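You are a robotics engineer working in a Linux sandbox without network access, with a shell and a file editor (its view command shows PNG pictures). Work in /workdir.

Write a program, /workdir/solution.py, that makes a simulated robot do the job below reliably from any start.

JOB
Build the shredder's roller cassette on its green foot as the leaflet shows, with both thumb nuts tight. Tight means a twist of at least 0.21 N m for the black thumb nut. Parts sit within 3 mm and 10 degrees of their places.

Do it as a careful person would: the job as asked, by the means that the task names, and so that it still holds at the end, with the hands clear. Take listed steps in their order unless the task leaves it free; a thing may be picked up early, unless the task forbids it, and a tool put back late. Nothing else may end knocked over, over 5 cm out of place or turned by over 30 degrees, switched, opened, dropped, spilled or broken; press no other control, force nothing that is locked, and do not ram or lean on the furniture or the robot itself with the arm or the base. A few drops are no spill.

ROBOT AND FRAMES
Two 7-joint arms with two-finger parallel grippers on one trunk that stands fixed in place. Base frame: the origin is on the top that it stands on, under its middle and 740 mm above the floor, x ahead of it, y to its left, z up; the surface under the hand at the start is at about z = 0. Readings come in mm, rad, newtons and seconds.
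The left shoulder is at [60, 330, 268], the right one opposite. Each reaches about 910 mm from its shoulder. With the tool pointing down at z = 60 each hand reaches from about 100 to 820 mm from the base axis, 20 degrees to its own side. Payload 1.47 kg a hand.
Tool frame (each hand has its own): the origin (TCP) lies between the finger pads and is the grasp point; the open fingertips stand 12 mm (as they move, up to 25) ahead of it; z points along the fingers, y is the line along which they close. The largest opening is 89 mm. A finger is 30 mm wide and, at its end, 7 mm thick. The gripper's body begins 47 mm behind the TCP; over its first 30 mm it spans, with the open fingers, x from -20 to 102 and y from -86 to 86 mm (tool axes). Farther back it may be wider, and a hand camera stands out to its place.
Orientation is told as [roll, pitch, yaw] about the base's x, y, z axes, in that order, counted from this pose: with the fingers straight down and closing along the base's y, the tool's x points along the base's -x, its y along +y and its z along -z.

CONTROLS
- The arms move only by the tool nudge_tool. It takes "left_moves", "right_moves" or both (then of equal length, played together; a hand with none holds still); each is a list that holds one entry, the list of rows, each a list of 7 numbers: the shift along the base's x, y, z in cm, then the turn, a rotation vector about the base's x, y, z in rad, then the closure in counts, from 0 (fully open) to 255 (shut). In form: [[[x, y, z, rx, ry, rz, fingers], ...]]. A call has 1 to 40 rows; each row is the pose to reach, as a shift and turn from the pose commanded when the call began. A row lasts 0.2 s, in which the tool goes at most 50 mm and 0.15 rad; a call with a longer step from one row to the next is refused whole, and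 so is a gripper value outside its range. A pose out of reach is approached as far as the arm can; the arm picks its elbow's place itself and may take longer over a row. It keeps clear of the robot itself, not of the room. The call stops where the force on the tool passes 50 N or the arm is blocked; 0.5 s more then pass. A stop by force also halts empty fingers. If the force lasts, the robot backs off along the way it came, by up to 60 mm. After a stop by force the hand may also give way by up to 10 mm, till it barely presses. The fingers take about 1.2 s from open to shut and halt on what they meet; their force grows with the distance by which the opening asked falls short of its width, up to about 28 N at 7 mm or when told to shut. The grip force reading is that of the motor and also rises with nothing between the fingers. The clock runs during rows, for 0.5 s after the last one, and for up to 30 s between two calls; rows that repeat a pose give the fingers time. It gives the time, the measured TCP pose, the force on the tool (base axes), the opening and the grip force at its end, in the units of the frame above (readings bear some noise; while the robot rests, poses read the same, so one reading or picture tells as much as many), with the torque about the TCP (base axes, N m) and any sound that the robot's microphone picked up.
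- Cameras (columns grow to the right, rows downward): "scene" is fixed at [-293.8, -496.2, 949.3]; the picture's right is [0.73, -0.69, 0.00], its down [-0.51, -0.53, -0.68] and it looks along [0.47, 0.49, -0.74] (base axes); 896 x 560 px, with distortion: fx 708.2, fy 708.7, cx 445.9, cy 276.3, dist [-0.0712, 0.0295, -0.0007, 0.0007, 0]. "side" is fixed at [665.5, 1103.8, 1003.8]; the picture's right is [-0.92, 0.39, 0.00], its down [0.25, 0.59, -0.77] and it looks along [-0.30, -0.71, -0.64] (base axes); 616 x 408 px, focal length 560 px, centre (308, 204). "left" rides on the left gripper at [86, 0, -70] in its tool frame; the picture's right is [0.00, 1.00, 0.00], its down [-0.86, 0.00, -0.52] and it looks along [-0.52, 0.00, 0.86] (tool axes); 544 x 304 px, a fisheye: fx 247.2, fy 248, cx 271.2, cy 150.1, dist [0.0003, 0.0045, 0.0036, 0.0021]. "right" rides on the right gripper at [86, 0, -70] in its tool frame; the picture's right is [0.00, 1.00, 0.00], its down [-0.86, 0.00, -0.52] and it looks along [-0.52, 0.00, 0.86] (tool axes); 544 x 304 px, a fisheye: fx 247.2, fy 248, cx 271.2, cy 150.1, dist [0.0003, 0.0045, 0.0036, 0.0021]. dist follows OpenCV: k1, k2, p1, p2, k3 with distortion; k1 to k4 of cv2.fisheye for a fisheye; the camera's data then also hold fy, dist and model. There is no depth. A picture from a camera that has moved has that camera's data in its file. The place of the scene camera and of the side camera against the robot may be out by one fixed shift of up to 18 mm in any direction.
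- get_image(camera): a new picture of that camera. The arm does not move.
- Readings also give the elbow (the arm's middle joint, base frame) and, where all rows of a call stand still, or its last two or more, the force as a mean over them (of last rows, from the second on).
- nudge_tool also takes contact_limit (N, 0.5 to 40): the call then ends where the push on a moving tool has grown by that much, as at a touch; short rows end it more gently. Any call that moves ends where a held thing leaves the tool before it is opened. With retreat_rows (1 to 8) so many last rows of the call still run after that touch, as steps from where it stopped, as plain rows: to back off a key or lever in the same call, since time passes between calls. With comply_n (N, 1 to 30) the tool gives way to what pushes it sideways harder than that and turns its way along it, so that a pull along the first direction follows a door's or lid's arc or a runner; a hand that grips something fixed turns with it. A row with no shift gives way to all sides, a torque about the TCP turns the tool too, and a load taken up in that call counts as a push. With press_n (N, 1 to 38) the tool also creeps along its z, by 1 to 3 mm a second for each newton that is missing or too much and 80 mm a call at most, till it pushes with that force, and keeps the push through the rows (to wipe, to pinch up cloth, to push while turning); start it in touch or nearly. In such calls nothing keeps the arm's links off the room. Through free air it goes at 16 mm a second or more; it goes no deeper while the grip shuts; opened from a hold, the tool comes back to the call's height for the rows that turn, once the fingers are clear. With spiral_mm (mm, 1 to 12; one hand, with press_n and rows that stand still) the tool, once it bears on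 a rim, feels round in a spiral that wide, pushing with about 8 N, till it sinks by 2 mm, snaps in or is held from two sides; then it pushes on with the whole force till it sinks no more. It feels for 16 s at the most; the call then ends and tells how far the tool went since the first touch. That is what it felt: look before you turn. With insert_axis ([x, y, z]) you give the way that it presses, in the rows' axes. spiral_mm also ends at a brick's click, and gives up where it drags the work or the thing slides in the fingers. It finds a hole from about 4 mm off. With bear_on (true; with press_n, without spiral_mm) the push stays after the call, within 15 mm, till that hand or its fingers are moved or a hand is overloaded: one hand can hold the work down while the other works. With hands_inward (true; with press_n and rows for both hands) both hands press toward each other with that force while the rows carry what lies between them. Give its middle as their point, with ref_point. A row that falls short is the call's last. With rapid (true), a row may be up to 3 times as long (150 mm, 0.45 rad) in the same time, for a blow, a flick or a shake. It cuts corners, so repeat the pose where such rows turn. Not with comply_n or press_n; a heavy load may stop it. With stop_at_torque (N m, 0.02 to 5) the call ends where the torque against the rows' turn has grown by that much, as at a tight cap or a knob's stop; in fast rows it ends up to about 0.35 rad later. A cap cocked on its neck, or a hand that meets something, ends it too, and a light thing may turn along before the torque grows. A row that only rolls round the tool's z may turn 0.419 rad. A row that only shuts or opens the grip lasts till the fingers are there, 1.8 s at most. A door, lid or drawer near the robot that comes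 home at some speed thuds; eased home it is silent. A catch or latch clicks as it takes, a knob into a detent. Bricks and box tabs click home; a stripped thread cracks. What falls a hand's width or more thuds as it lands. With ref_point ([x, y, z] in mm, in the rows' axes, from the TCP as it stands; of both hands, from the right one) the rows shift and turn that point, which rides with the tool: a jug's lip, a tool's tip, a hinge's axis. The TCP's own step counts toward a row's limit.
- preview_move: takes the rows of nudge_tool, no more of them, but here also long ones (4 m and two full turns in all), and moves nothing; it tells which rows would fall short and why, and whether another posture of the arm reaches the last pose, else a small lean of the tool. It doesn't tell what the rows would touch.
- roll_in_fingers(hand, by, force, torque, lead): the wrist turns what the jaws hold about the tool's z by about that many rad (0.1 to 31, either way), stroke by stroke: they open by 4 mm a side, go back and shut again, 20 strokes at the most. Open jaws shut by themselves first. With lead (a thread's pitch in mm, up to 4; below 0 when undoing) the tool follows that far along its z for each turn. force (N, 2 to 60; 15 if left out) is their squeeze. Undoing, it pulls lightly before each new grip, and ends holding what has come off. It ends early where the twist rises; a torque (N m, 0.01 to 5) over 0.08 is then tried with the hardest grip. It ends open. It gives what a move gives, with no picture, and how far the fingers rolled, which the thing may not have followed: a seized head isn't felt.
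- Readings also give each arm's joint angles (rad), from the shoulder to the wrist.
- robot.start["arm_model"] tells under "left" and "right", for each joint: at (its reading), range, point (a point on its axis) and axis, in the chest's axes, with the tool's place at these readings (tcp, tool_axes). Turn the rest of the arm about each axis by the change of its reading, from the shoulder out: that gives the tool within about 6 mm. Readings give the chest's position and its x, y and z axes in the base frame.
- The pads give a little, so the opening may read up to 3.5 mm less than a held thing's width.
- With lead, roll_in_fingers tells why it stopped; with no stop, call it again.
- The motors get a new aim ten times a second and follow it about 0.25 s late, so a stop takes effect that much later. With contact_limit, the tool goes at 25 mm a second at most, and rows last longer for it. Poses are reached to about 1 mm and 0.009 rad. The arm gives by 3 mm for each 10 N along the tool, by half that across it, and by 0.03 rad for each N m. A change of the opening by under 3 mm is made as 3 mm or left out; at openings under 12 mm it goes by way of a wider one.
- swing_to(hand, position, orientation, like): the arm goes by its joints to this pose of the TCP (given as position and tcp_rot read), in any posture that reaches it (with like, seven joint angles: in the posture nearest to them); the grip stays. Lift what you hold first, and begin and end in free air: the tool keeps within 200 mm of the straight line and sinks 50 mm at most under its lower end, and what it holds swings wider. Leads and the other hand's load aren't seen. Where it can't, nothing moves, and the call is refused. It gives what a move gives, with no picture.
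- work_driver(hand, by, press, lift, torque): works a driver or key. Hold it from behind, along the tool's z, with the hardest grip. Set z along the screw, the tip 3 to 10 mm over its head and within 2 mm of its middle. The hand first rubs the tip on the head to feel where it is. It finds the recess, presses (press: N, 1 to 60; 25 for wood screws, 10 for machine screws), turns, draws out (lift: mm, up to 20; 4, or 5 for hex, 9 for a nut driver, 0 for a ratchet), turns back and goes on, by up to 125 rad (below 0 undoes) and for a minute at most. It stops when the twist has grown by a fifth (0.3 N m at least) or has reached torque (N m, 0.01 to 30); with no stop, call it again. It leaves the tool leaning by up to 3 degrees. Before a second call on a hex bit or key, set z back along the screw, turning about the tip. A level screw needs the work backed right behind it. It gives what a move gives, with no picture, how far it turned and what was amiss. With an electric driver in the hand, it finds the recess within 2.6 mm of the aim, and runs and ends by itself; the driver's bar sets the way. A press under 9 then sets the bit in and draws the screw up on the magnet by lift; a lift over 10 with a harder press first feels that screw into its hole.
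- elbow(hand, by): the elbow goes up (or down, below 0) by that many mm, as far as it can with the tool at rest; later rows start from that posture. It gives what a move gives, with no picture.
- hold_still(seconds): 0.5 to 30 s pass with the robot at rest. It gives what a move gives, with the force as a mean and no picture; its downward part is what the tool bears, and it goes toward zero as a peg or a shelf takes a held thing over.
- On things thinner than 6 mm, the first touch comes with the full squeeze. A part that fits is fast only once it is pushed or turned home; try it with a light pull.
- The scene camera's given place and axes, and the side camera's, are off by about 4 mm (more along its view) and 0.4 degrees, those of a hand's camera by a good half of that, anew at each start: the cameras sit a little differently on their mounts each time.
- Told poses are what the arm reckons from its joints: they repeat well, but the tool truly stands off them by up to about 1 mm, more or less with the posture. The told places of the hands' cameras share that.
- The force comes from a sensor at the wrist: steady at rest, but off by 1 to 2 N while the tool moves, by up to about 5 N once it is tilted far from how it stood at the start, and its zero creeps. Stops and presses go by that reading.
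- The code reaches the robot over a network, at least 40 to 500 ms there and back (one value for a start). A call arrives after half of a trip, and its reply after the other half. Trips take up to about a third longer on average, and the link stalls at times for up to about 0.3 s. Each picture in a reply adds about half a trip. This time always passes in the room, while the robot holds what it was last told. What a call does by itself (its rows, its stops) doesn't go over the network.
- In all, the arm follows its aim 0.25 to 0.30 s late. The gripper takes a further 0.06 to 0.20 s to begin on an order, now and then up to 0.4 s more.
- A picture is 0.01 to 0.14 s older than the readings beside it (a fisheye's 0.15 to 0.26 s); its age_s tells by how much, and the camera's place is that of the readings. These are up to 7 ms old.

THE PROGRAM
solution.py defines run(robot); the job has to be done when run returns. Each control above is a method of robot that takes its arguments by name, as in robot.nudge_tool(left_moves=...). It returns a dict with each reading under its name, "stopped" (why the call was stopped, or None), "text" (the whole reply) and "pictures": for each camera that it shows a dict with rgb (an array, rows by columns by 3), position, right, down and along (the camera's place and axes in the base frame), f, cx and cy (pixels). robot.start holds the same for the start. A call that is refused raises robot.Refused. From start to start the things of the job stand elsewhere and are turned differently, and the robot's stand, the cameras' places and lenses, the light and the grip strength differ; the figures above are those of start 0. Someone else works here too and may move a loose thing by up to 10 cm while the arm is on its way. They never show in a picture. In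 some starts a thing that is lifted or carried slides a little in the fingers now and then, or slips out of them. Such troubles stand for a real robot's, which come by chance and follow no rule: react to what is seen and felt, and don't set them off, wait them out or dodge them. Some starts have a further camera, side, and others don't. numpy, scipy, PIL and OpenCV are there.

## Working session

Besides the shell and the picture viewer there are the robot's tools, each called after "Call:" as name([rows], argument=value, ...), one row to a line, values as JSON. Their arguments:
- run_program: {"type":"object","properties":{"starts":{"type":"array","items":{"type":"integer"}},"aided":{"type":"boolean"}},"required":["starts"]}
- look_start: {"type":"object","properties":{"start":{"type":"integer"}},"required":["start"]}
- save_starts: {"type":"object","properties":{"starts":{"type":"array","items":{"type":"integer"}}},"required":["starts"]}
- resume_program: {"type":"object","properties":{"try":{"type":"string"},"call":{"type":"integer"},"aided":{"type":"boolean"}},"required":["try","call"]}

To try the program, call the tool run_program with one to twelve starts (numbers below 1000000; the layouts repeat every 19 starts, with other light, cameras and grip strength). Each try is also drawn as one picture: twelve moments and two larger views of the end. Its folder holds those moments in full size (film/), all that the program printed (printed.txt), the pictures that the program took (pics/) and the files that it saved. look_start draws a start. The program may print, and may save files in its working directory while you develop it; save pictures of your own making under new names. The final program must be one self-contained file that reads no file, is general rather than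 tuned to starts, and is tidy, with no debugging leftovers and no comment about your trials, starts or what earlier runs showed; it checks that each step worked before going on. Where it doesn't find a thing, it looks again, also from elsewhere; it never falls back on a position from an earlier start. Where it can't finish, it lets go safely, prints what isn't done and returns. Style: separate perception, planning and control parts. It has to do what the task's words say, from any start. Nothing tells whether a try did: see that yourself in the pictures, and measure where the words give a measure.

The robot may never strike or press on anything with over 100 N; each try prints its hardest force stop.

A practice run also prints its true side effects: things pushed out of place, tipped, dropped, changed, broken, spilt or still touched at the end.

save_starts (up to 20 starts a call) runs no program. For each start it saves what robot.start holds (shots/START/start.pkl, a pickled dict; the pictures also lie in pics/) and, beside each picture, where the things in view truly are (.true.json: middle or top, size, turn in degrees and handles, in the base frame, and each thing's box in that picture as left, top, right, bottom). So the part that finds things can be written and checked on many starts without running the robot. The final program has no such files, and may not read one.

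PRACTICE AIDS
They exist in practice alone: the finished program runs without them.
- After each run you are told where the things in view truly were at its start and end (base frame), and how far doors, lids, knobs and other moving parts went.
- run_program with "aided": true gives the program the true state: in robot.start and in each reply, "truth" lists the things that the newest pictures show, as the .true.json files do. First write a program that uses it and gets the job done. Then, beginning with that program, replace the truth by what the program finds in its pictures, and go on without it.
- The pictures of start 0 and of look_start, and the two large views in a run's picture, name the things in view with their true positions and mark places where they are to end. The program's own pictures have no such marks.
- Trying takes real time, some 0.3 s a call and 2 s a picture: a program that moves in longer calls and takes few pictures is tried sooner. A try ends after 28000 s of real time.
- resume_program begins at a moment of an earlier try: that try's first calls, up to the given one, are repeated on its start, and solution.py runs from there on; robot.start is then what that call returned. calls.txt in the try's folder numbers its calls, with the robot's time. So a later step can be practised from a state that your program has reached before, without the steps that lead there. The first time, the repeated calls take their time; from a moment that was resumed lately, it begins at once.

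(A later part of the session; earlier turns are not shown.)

View /workdir/tmp/ends_075.png

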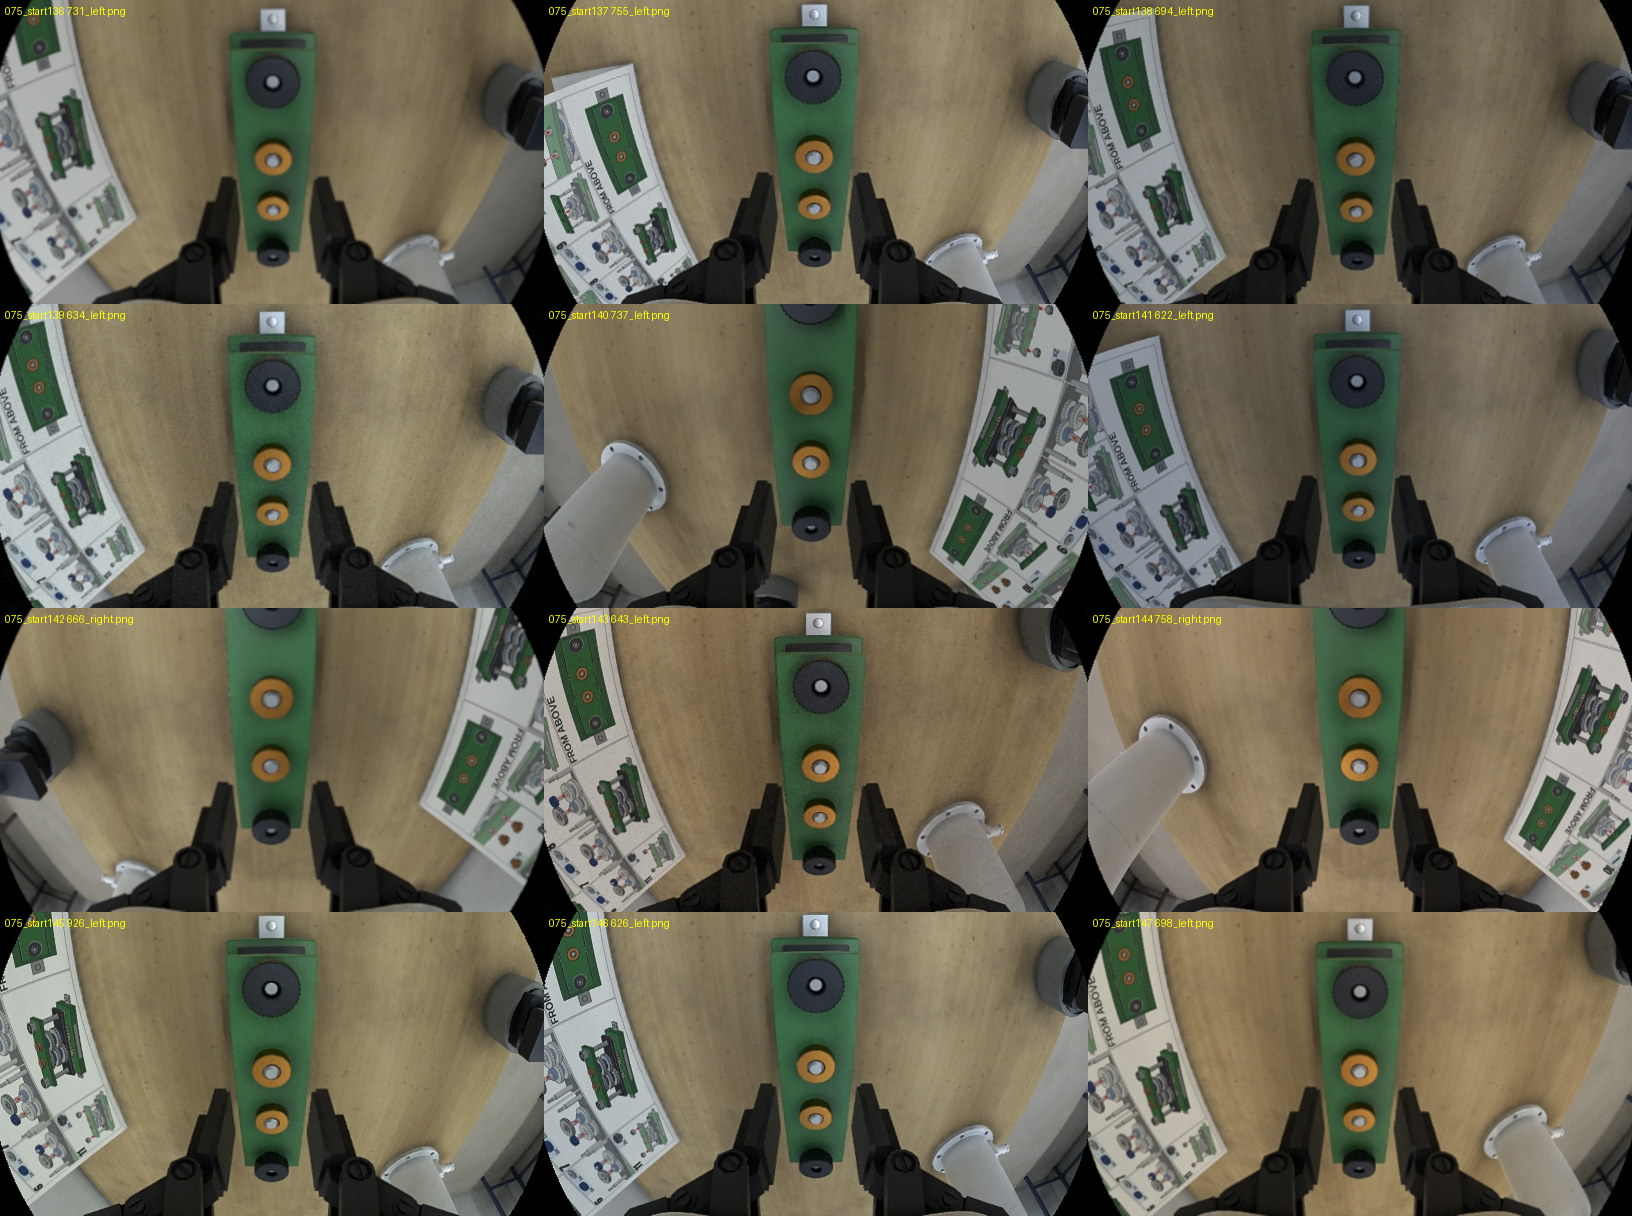

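```bash
cd /workdir && sed -n '/^class Job/,$p' solution.py
```

```text
class Job:
    """Looks over the bench, then brings one part after the other to its seat."""

    def __init__(self, robot):
        self.link = Link(robot)
        self.arms = [Arm(self.link, side) for side in BASES]
        self.active = self.arms[0]
        self.bench = Bench()
        scene = Picture(robot.start["pictures"]["scene"])
        scene.sort_colours(scene.wood_tone())
        self.bench.note_wood(scene, doubt=30)
        for arm in self.arms:
            self.bench.note_wood(arm.picture(robot.start["pictures"][arm.side]))

    # ---------------------------------------------------------------- getting about

    def other(self, arm):
        return self.arms[arm is self.arms[0]]

    def fitters(self, seat):
        """The arms that can work on this seat, the active one first. One that got stuck yields to the other."""
        gauged = [arm for arm in (self.active, self.other(self.active)) if arm.gauged]
        able = [arm for arm in gauged if arm.reaches(seat)] or gauged
        return [arm for arm in able if all(arm.dead_ends <= other.dead_ends for other in able)]

    def can_go(self, arm, way):
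        return keeps_apart(way, self.other(arm)) and arm.can_follow(way)

    def go(self, arm, goal):
        way = route(Room(self.bench), arm, goal)
        if not keeps_apart(way, self.other(arm)):
            raise DeadEnd(f"the other arm is in the way of the {arm.side} hand")
        arm.travel(way)

    def descend(self, arm, goal):
        """Goes above a pose and feels its way down to it."""
        self.go(arm, raised(goal, CARRY_Z))
        if arm.feel_to(goal):
            raise Mishap(f"the {arm.side} hand met something on its way down")

    def rise(self, arm):
        """Takes an empty hand up into free air by the first way that it can go."""
        way = next(filter(arm.can_follow, ways_up(Room(self.bench), arm)), None)
        if way is None:
            raise Mishap(f"the {arm.side} hand finds no way up")
        arm.travel(way)

    def raise_elbow(self, arm):
        """Brings up an elbow that has drifted sideways or is about to, unless that takes it nearer to a wall."""
        now, up, upper_arm_roll = arm.read("elbow")[:2], arm.elbow_at(arm.pose), arm.read("joint angles")[2]
        if (apart(now, up) > 80 or abs(upper_arm_roll) > 0.35) and arm.pose.z > CARRY_Z - 10:
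            room = Room(self.bench)
            if room.elbow_gap(up) > min(30, room.elbow_gap(now)):
                self.link.call("elbow", hand=arm.side, by=300)

    def try_going(self, arm, goal, margin=30):
        """Goes to a pose high above the bench unless that is out of reach or near a wall; tells which.

        Where the elbow could swing out as far as a wall, it is brought up several times on the way.
        """
        room = Room(self.bench)
        way = route(room, arm, goal)
        high = way[way[:, 2] > goal.z - 15]
        elbow_gap = room.elbow_gap(arm.elbow_at(goal))
        if min(room.clearance(high[len(high) // 3:], arm.shape), elbow_gap) < margin or not self.can_go(arm, way):
            return False
        for leg in np.array_split(way, 1 + len(way) // 8 * (elbow_gap < UPPER_ARM)):
            arm.travel(leg)
            self.raise_elbow(arm)
        return True

    def carry(self, arm, ways):
        """Follows the first of these ways that the arm can; tells whether there was one."""
        for way in ways:
            if self.can_go(arm, way):
                arm.travel(way)
                return True
        arm.failed_grasps.append(arm.pose)
        return False

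    def park(self, arm):
        """Moves a hand as far to its own side as the room allows."""
        for bearing, radius in product(deg(np.arange(55, -45, -12)), (380, 290)):
            arm.parked = arm.parked or self.try_going(arm, arm.lookout(arm.sign * bearing, radius, 400, 0.1))

    def hand_over_to(self, arm):
        """Makes this arm the one at work, with the other one out of its way."""
        self.active.unflip()
        self.raise_elbow(self.active)
        if not self.other(arm).parked:
            self.active = self.other(arm)
            self.park(self.active)
        self.active = arm

    # ---------------------------------------------------------------- looking

    def look(self, arm):
        picture = arm.look()
        self.bench.note_wood(picture)
        self.bench.note_parts(picture)
        return picture

    def survey(self, arm, radius):
        """Pictures of the bench from around this arm's base, outward first and then inward."""
        for bearing, tilt in [*product((-20, 15, 50), [0.65]), *product((50, 15, -20, -55), [0.1]), (-55, 0.65)]:
            self.hand_over_to(arm)
            if self.try_going(arm, arm.lookout(arm.sign * deg(bearing), radius, 345, tilt)):
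                yield self.look(arm)

    def nearest_arm(self, spot):
        """The arm that gets to a spot most easily, with the other one out of its way."""
        arm = min(self.arms, key=lambda arm: abs(apart(arm.base, spot) - 380) - 100 * (arm is self.active))
        self.hand_over_to(arm)
        return arm

    def look_around(self, spot):
        """Pictures that look down on a spot from both sides of it."""
        arm = self.nearest_arm(spot)
        bearing, radius = polar(arm.base, spot)
        for side in (-1, 1):
            for aside, z, nearer in product((0.15, 0.5, 0.85), (260, 345), (0, 70, 140)):
                goal = arm.lookout(bearing + side * aside, np.clip(radius, 290, 560) - nearer, z, 0.1)
                if self.try_going(arm, goal):
                    yield self.look(arm)
                    break

    def circle(self, arm, spot):
        """Close pictures of a spot with the wrist at several yaws. Beside the stand, the hand draws forward to turn."""
        def get_to(goal):
            ways = [[goal], [goal._replace(x=IN_THE_OPEN), goal]][:1 + (goal.x < IN_THE_OPEN - 50)]
            return any(all(self.try_going(arm, pose, margin=10) for pose in way) for way in ways)

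        room = Room(self.bench)
        goals = [viewpoint(room, arm, spot, twist) for twist in deg([60, 130, 200, 270])]
        return [arm.look() for goal in goals if goal and get_to(goal)]

    def examine(self, kind, spots):
        """Looks closely at one spot after the other until one shows a stray part; tells whether one did."""
        for spot in spots[:4]:
            pictures = self.circle(self.nearest_arm(spot), spot)
            if len(pictures) > 1 and self.bench.note_stray(pictures, kind, spot):
                return True
            for picture in pictures:
                self.bench.note_parts(picture)
        return False

    def track_down(self, kind, spot):
        """Finds a part that was missed, lost or let go near a spot, however it lies now."""
        spots = self.bench.suspects(list(self.look_around(spot)), kind)
        spots += [self.bench.foot] if apart(spot, self.bench.foot) < 220 else []
        self.examine(kind, sorted(spots, key=lambda near: apart(near, spot) + 150 * (near is self.bench.foot)))

    def gauge(self, arm):
        """Measures the foot, and this hand's camera against it, if the arm gets there; gives the pictures."""
        self.hand_over_to(arm)
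        pictures = self.circle(arm, self.bench.foot) if apart(arm.base, self.bench.foot) < REACH else []
        if len(pictures) < 3:
            return []
        foot, mount, agreement = calibrate(pictures, self.bench.foot)
        if agreement < 0.6:
            return []
        arm.foot, arm.mount, arm.gauged = foot, mount, True
        self.bench.note_foot(foot)
        pictures = [picture.remounted(mount) for picture in pictures]
        for picture in pictures:
            self.bench.note_wood(picture)
            self.bench.note_parts(picture)
        return pictures

    def measure_foot(self, guess):
        """Gives each arm the foot's place as that arm sees it. The label tells which way the foot faces."""
        self.bench.note_foot(guess)
        pictures = [picture for arm in reversed(self.arms) for picture in self.gauge(arm)]
        if not pictures:
            raise Mishap("the foot could not be measured")
        front, back = (label_showing(pictures, self.bench.foot + turn * YAW) for turn in (0, np.pi))
        for arm in self.arms:
            arm.foot = (arm.foot if arm.gauged else self.bench.foot) + np.pi * YAW * (back > front + 0.25)
        self.bench.foot = self.active.foot

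    def get_to_know(self):
        """Surveys the bench with both arms, anew from other places until the foot is found and measured."""
        for radius in (400, 320, 480):
            try:
                sightings = [find_foot(picture) for arm in self.arms for picture in self.survey(arm, radius)]
                feet = [foot for foot in sightings if foot is not None]
                if not feet:
                    raise Mishap("the foot is not in sight")
                return self.measure_foot(min(feet, key=lambda foot: sum(apart(foot, other) for other in feet)))
            except Mishap as mishap:
                print(f"Looking again, as {mishap}.")
        raise Mishap("the foot was not found")

    def confirm(self, kind):
        """Examines parts that were seen in passing, or else trusts those seen twice; tells whether any is left."""
        glimpsed = sorted(self.bench.parts(kind, certain=False), key=lambda part: -part.sightings)
        if self.examine(kind, [part.place for part in glimpsed if part.sightings]):
            return True
        trusted = [part for part in self.bench.parts(kind, certain=False) if part.sightings > 1]
        for part in trusted:
            part.certain = True
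        return bool(trusted)

    def search_for(self, kind):
        """Looks over the bench again, each time from other places, until one more such part shows."""
        if self.confirm(kind):
            return
        examined = []
        for radius, arm in product((380, 290, 490), (self.active, self.other(self.active))):
            spots = [spot for spot in self.bench.suspects(list(self.survey(arm, radius)), kind)
                     if all(apart(spot, old) > 30 for old in examined)][:4]
            if self.confirm(kind) or self.examine(kind, spots):
                return
            examined += spots
        self.examine(kind, [self.bench.foot])

    # ---------------------------------------------------------------- taking a part

    def best_choice(self, kind, fitters):
        """A part of this kind and a grasp for it that its arm can really get to, or None. Strays come first."""
        rooms = [(part, Room(self.bench, without=part)) for part in self.bench.parts(kind)]
        for _ in range(12):
            failed = [pose for arm in self.arms for pose in arm.failed_grasps]
            options = [(grasp.cost + 1.5 * (arm is not self.active) + 8 * (arm not in fitters)
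                        + (40 if part.flat else 20 * sum(apart(pose, part.place) < 40 for pose in failed)), part, grasp)
                       for (part, room), arm in product(rooms, self.arms) if (grasp := best_grasp(room, arm, part))]
            if not options:
                break
            _, part, grasp = min(options, key=lambda option: option[0])
            self.hand_over_to(grasp.arm)
            if self.can_go(grasp.arm, [*route(Room(self.bench), grasp.arm, backed(grasp.pose, HOVER)), grasp.pose]):
                return part, grasp
            grasp.arm.failed_grasps.append(grasp.pose)
        return None

    def choose(self, kind, fitters):
        """The best choice; failing that, after a search; and last, feeling a little way into unseen space."""
        choice = self.best_choice(kind, fitters)
        if choice is None:
            self.search_for(kind)
            choice = self.best_choice(kind, fitters)
        for margin in (25, 40, 55, 70):
            if choice is None:
                for part in self.bench.parts(kind):
                    self.bench.note_low(kind, part.place, margin)
                choice = self.best_choice(kind, fitters)
        if choice is None:
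            raise Mishap(f"no {kind.name} is in sight and in reach")
        return choice

    def close_in(self, part, grasp):
        """Goes above a part and measures it there; gives the part and the grasp as they are now."""
        arm, kind = grasp.arm, part.kind
        arm.opening = grasp.opening
        for _ in range(3):
            self.descend(arm, backed(grasp.pose, HOVER))
            if not part.flat:
                return part, grasp
            picture = self.look(arm)
            seen = [near for near in self.bench.parts(kind) if near.flat and apart(near.place, part.place) < 14]
            place = fit_on_bench(picture, kind, seen[0].place)[0] if seen else None
            if place is None:
                raise Mishap(f"the {kind.name} is no longer where it was")
            part, aimed = seen[0], grasp.pose
            part.place = place
            grasp = best_grasp(Room(self.bench, without=part), arm, part, like=aimed)
            if grasp is None:
                raise Mishap(f"there is no room around the {kind.name}")
            if apart(grasp.pose, aimed) < 12 and abs(grasp.pose.yaw - aimed.yaw) < 0.4:
                return part, grasp
        raise Mishap(f"the {kind.name} could not be measured")

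    def grip(self, grasp, kind, place):
        """Comes down on a part and grips it. For one that is only to be put down again, any hold will do."""
        arm, squarely = grasp.arm, grasp.down_at is None
        arm.opening = grasp.opening
        arm.travel(line(arm.pose, backed(grasp.pose, 35)))
        arm.settle(backed(grasp.pose, 35))
        arm.feel_to(grasp.pose)
        if arm.pose.z > grasp.pose.z + 2.5:
            raise Mishap(f"the fingers did not get down to the {kind.name}")
        arm.fingers(kind.width - 10 if squarely else 0)
        width = kind.width if squarely else max(arm.read("opening"), 12)
        if not arm.holds(width):
            raise Mishap(f"the fingers missed the {kind.name}")
        arm.load = Load(kind, arm.pose, place)
        arm.load.aside, arm.load.width = 0, width

    def set_down(self, arm, taker):
        """Puts the load on a free stretch of the bench, or else right below; gives the part as it should lie there."""
        self.carry(arm, ways_to_bench(Room(self.bench), arm, taker))
        arm.feel_to(arm.pose._replace(z=-arm.load.rise - 3), 4)
        part = Part(arm.load.kind, arm.load.place(arm.pose) * (1, 1, 0, 1, 0, 0), 300, 2)
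        self.bench.loose.append(part)
        arm.let_go(12)
        self.rise(arm)
        return part

    def take(self, kind, fitters):
        """Gets a part squarely into a fitter's hand, by way of a free spot if it lies awkwardly or out of reach."""
        for _ in range(6):
            part, grasp = self.choose(kind, fitters)
            arm = grasp.arm
            try:
                part, grasp = self.close_in(part, grasp)
                self.grip(grasp, kind, part.place)
            except Mishap:
                arm.failed_grasps.append(grasp.pose)
                self.bench.doubt(kind, part.place)
                raise
            self.bench.loose.remove(part)
            taker = arm if arm in fitters else fitters[0]
            if grasp.down_at is None and taker is arm:
                return arm
            if part.flat and arm.holds(kind.width):
                self.set_down(arm, taker).certain = True
            else:
                arm.load.carry_at(grasp.down_at)
                self.track_down(kind, self.set_down(arm, taker).place)
        raise Mishap(f"the {kind.name} could not be taken squarely")

    # ---------------------------------------------------------------- seating a part

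    def measure_load(self, arm):
        """Measures where the load sits in the fingers; gives the height of its underside."""
        kind, pose = arm.load.kind, arm.pose
        place = fit_in_hand(arm.look(), kind, arm.load.place(pose), pose.yaw) if arm.holds(kind.width) else None
        if place is None:
            raise Mishap(f"the {kind.name} is no longer in the hand as it was")
        arm.load = Load(kind, pose, place)
        return place[2]

    def thread_on(self, arm, seat):
        """Carries the load to its pins and threads it on."""
        top = POST_TOP if seat.kind.length or seat.kind is NUT else SHAFT_TOP
        if not self.carry(arm, ways_to_pins(Room(self.bench), arm, pose_over(arm, seat, POST_TOP + 12))):
            raise DeadEnd(f"there is no way for the {seat.kind.name}")
        for _ in range(3):
            self.measure_load(arm)
            arm.settle(pose_over(arm, seat, POST_TOP + 5))
            if not arm.feel_to(pose_over(arm, seat, top - 9), TOUCH / 2, slow_at=[top - arm.load.rise]):
                return
            if arm.underside > top - 5:
                arm.feel_for_hole()
            if arm.underside < top - 16 or arm.underside < top - 4 and self.measure_load(arm) < top - 4:
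                return
            arm.travel(line(arm.pose, pose_over(arm, seat, POST_TOP + 12)))
        raise DeadEnd(f"the {seat.kind.name} does not go onto its pins")

    def lead_down(self, arm, seat):
        """Takes the load down its pins as far as the hand can go. The cover would jam if let go early."""
        goal = arm.pose._replace(z=max(seat.z + 1 - arm.load.rise, LOWEST_OVER_PINS))
        if arm.pose.z > goal.z and arm.feel_to(goal, slow_at=[HEXAGON_TOP - arm.load.rise]) and seat.kind is COVER:
            arm.feel_for_hole()

    def inspect(self, seat):
        """The place of a part in this seat or above it, or None. Unless it plainly sits there, more views decide."""
        arm = self.fitters(seat)[0]
        self.hand_over_to(arm)
        home = seat_place(arm.foot, seat)
        yaw = arm.easier_yaw(arm.foot[3]) if seat.kind.length else arm.seat_yaw
        self.go(arm, Pose(*home[:2], CARRY_Z + 10, yaw, 0))
        pictures = [self.look(arm)]
        place, agreement = fit_on_pins(pictures, arm.foot, seat)
        if agreement < PLAIN or place[2] > seat.z + SEATED:
            place, agreement = fit_on_pins(pictures + self.circle(arm, home), arm.foot, seat)
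        return place if agreement > 0.5 else None

    def grip_on_pins(self, arm, seat, place):
        pose = grasp_pose(seat.kind, place, arm.seat_yaw)
        self.grip(Grasp(arm, pose, round(seat.kind.width + 12), None, 0), seat.kind, place)

    def touch(self, poses_for, opening, limit, part=None):
        """Brings the fingertips of either hand down on the work at one of several poses; gives that arm."""
        room = Room(self.bench, without=part)
        options = [(arm.strain(pose) + 1.5 * (arm is not self.active), arm, pose) for arm in self.arms
                   for pose in poses_for(arm) if room.clearance([pose], hand_points(opening)) > 0]
        for _, arm, pose in sorted(options, key=lambda option: option[0]):
            self.hand_over_to(arm)
            above = pose._replace(z=pose.z + 28)
            if self.can_go(arm, [*route(room, arm, above), pose]):
                arm.opening = opening
                with arm.attempt(pose):
                    self.go(arm, above)
                    arm.settle(above)
                    arm.feel_to(pose, limit)
                return arm
        raise Mishap("the part that hangs on the pins cannot be reached")

    def graze(self, part, side):
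        """Turns a round part on its shaft, as far as its play goes, by a light push on its rim; gives the arm."""
        arm = self.touch(partial(grazing_poses, part=part, side=side), 0, TOUCH, part)
        inward = np.r_[arm.foot[:2] - part.place[:2], 0, 0, 0] / SHAFT_Y
        arm.feel_to(Pose(*arm.pose + 19 * inward), TOUCH, slow_at=[arm.pose.z])
        arm.travel(line(arm.pose, arm.pose - 2 * inward))
        return arm

    def help_down(self, seat, place, turn):
        """Helps a part that hangs above its seat.

        A bar has jammed askew and is pressed level. A round part is gripped and turned or felt into
        place; too far down for that, it is grazed. A gear on its mate's teeth drops as the mate turns.
        """
        arm = self.active
        if seat.kind.length:
            arm = self.touch(partial(pressing_poses, seat=seat, place=place), ASTRIDE, 2 * TOUCH)
        elif grasp_pose(seat.kind, place, 0).z < LOWEST_OVER_PINS:
            mate = self.bench.built.get(leaflet()[0]) if seat.kind is GEAR else None
            on_mate = mate is not None and abs(place[2] - seat.z - GEAR.height) < SEATED
            arm = self.graze(mate if on_mate else Part(seat.kind, place), turn)
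        else:
            self.grip_on_pins(arm, seat, place)
            return arm.twist(turn, 0.05) if seat.kind.hexagon else arm.feel_for_hole()
        arm.travel(line(arm.pose, raised(arm.pose, CARRY_Z)))
        arm.opening = FULL_OPENING

    def work_down(self, seat):
        """Lets the load down, and helps it on for as long as it is seen to hang above its seat."""
        for turn in deg([7, -14, 21, -28, 35, -42, 50, -25]):
            arm = self.active
            if arm.load:
                self.lead_down(arm, seat)
                arm.let_go(8)
            place = self.inspect(seat)
            if place is None:
                raise Mishap(f"the {seat.kind.name} is not on its pins")
            if place[2] < seat.z + SEATED:
                return
            self.help_down(seat, place, turn)
        raise Mishap(f"the {seat.kind.name} does not go down to its seat")

    def wind_back(self, arm, seat, angle):
        """Lets go of the nut, turns the wrist to this angle before the middle of its range and grips again."""
        stud = seat_place(arm.foot, seat)
        arm.let_go(10)
        goal = Pose(*stud[:2], max(arm.pose.z, seat.z + 4 + fingertip(NUT.width)), arm.middle_yaw(stud) + angle, 0)
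        arm.travel(line(arm.pose, arm.pose._replace(yaw=goal.yaw), turn_step=0.38))
        arm.settle(goal)
        unloaded = arm.read("torque")[2]
        arm.fingers(0)
        if not arm.holds(NUT.width):
            raise Mishap("the thumb nut left its stud")
        return unloaded

    def screw_down(self, arm, seat):
        """Runs the held nut down its stud, stroke by stroke, until it meets the end plate."""
        arm.fingers(0)
        for _ in range(16):
            home = arm.twist(arm.pose.yaw - arm.middle_yaw(arm.pose) + STROKE / 2, 0.2, press_n=3, stop_at_torque=0.1)
            if home:
                return
            self.wind_back(arm, seat, STROKE / 2)
        raise Mishap("the thumb nut does not run down")

    def tighten(self, arm, seat):
        """Turns the nut on slowly until the wrist feels the twist. It aims high, and lower if the pads slip."""
        for aim in TIGHT + np.array([0.09, 0.06, 0.04, 0.04, 0.03, 0.03, 0.02, 0.02, 0.01, 0.01]):
            unloaded = self.wind_back(arm, seat, 1)
            reached = arm.twist(1.9, 0.05, stop_at_torque=max(0.05, float(aim + unloaded - arm.read("torque")[2])))
            if reached:
                break
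        arm.let_go(10)
        place = self.inspect(seat)
        if not reached or place is None or place[2] > seat.z + SEATED:
            raise Mishap("the thumb nut is not tight on the end plate")
        print(f"A thumb nut is tightened to {aim:.2f} N m.")

    # ---------------------------------------------------------------- the whole

    def come_clear(self, arm):
        """Lifts the hand clear. What it holds stays on the pins if it is on them, or else goes on the bench."""
        if arm.load and arm.holds(arm.load.width):
            if not self.bench.is_taken(np.array(arm.pose)):
                self.set_down(arm, arm)
            elif arm.underside > SHAFT_TOP - 2:
                arm.travel(line(arm.pose, raised(arm.pose, POST_TOP + 14 - arm.load.rise)))
                self.set_down(arm, arm)
        arm.let_go(10)
        self.rise(arm)

    def take_stock(self, arm, seat, threaded):
        """After a mishap: looks at where it happened, and gives the place of a part on the seat's pins, if any."""
        spot = arm.pose
        self.come_clear(arm)
        place = self.inspect(seat) if threaded or apart(spot, arm.foot) < 150 else None
        if place is None:
            self.track_down(seat.kind, spot)
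        return place

    def fill(self, seat, threaded=False):
        """Brings a part to this seat, again and again if need be, until it is seen to sit there."""
        for arm in self.arms:
            arm.dead_ends = 0
        for attempt in range(12):
            try:
                place = self.take_stock(self.active, seat, threaded) if attempt or threaded else None
                if place is None:
                    self.thread_on(self.take(seat.kind, self.fitters(seat)), seat)
                elif seat.kind is NUT:
                    self.grip_on_pins(self.active, seat, place)
                threaded = True
                if seat.kind is NUT:
                    self.screw_down(self.active, seat)
                    self.tighten(self.active, seat)
                else:
                    self.work_down(seat)
                self.bench.built[seat] = Part(seat.kind, seat_place(self.active.foot, seat))
                return
            except Mishap as mishap:
                print(f"Trying again, as {mishap}.")
                self.active.dead_ends += isinstance(mishap, DeadEnd)
        raise Mishap(f"the {seat.kind.name} could not be seated")

    def review(self):
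        """Looks at the bushes again, which nothing holds down, and puts back any that has left its seat."""
        places = {seat: self.inspect(seat) for seat in self.bench.built if seat.kind is BUSH}
        empty = [seat for seat, place in places.items() if place is None or place[2] > seat.z + SEATED]
        for seat in empty:
            print("A bush has left its seat.")
            del self.bench.built[seat]
        for seat in empty:
            self.fill(seat, threaded=True)

    def build(self):
        self.get_to_know()
        for part in self.bench.loose:
            part.certain = part.sightings > 1
        for seat in leaflet():
            self.fill(seat)
            if seat.kind is NUT:
                self.review()

    def stand_down(self):
        """Leaves both hands empty and clear of the work."""
        for step in (self.come_clear, self.park):
            try:
                step(self.active)
            except Mishap as mishap:
                print(f"The {self.active.side} hand may not be clear, as {mishap}.")


def run(robot):
    job = Job(robot)
    try:
        job.build()
        print("The cassette is built and both thumb nuts are tight.")
    except Exception as trouble:  # whatever went wrong, the hands still have to let go
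        missing = [seat.kind.name for seat in leaflet() if seat not in job.bench.built]
        print(f"Not done, as {trouble}. Still to be fitted: {', '.join(missing)}.")
    job.stand_down()
```

```bash
cd /workdir; sed -n '/    def twist/,/^    def [a-z_]*(self.*$/p' solution.py | head -40
```

```text
    def twist(self, angle, step, **guards):
        """Turns the hand clockwise about the upright; tells whether the torque stopped it."""
        angles = np.linspace(0, angle, int(np.ceil(abs(angle) / step)) + 1)[1:]
        rows = self.with_fingers([(0, 0, 0, 0, 0, -turn) for turn in angles])
        stopped = self.link.call("nudge_tool", **rows, **guards)
        if stopped and "torque" not in stopped:
            raise Mishap(stopped)
        return stopped is not None


# ================================================================== THE JOB

class Job:
    """Looks over the bench, then brings one part after the other to its seat."""

    def __init__(self, robot):
```

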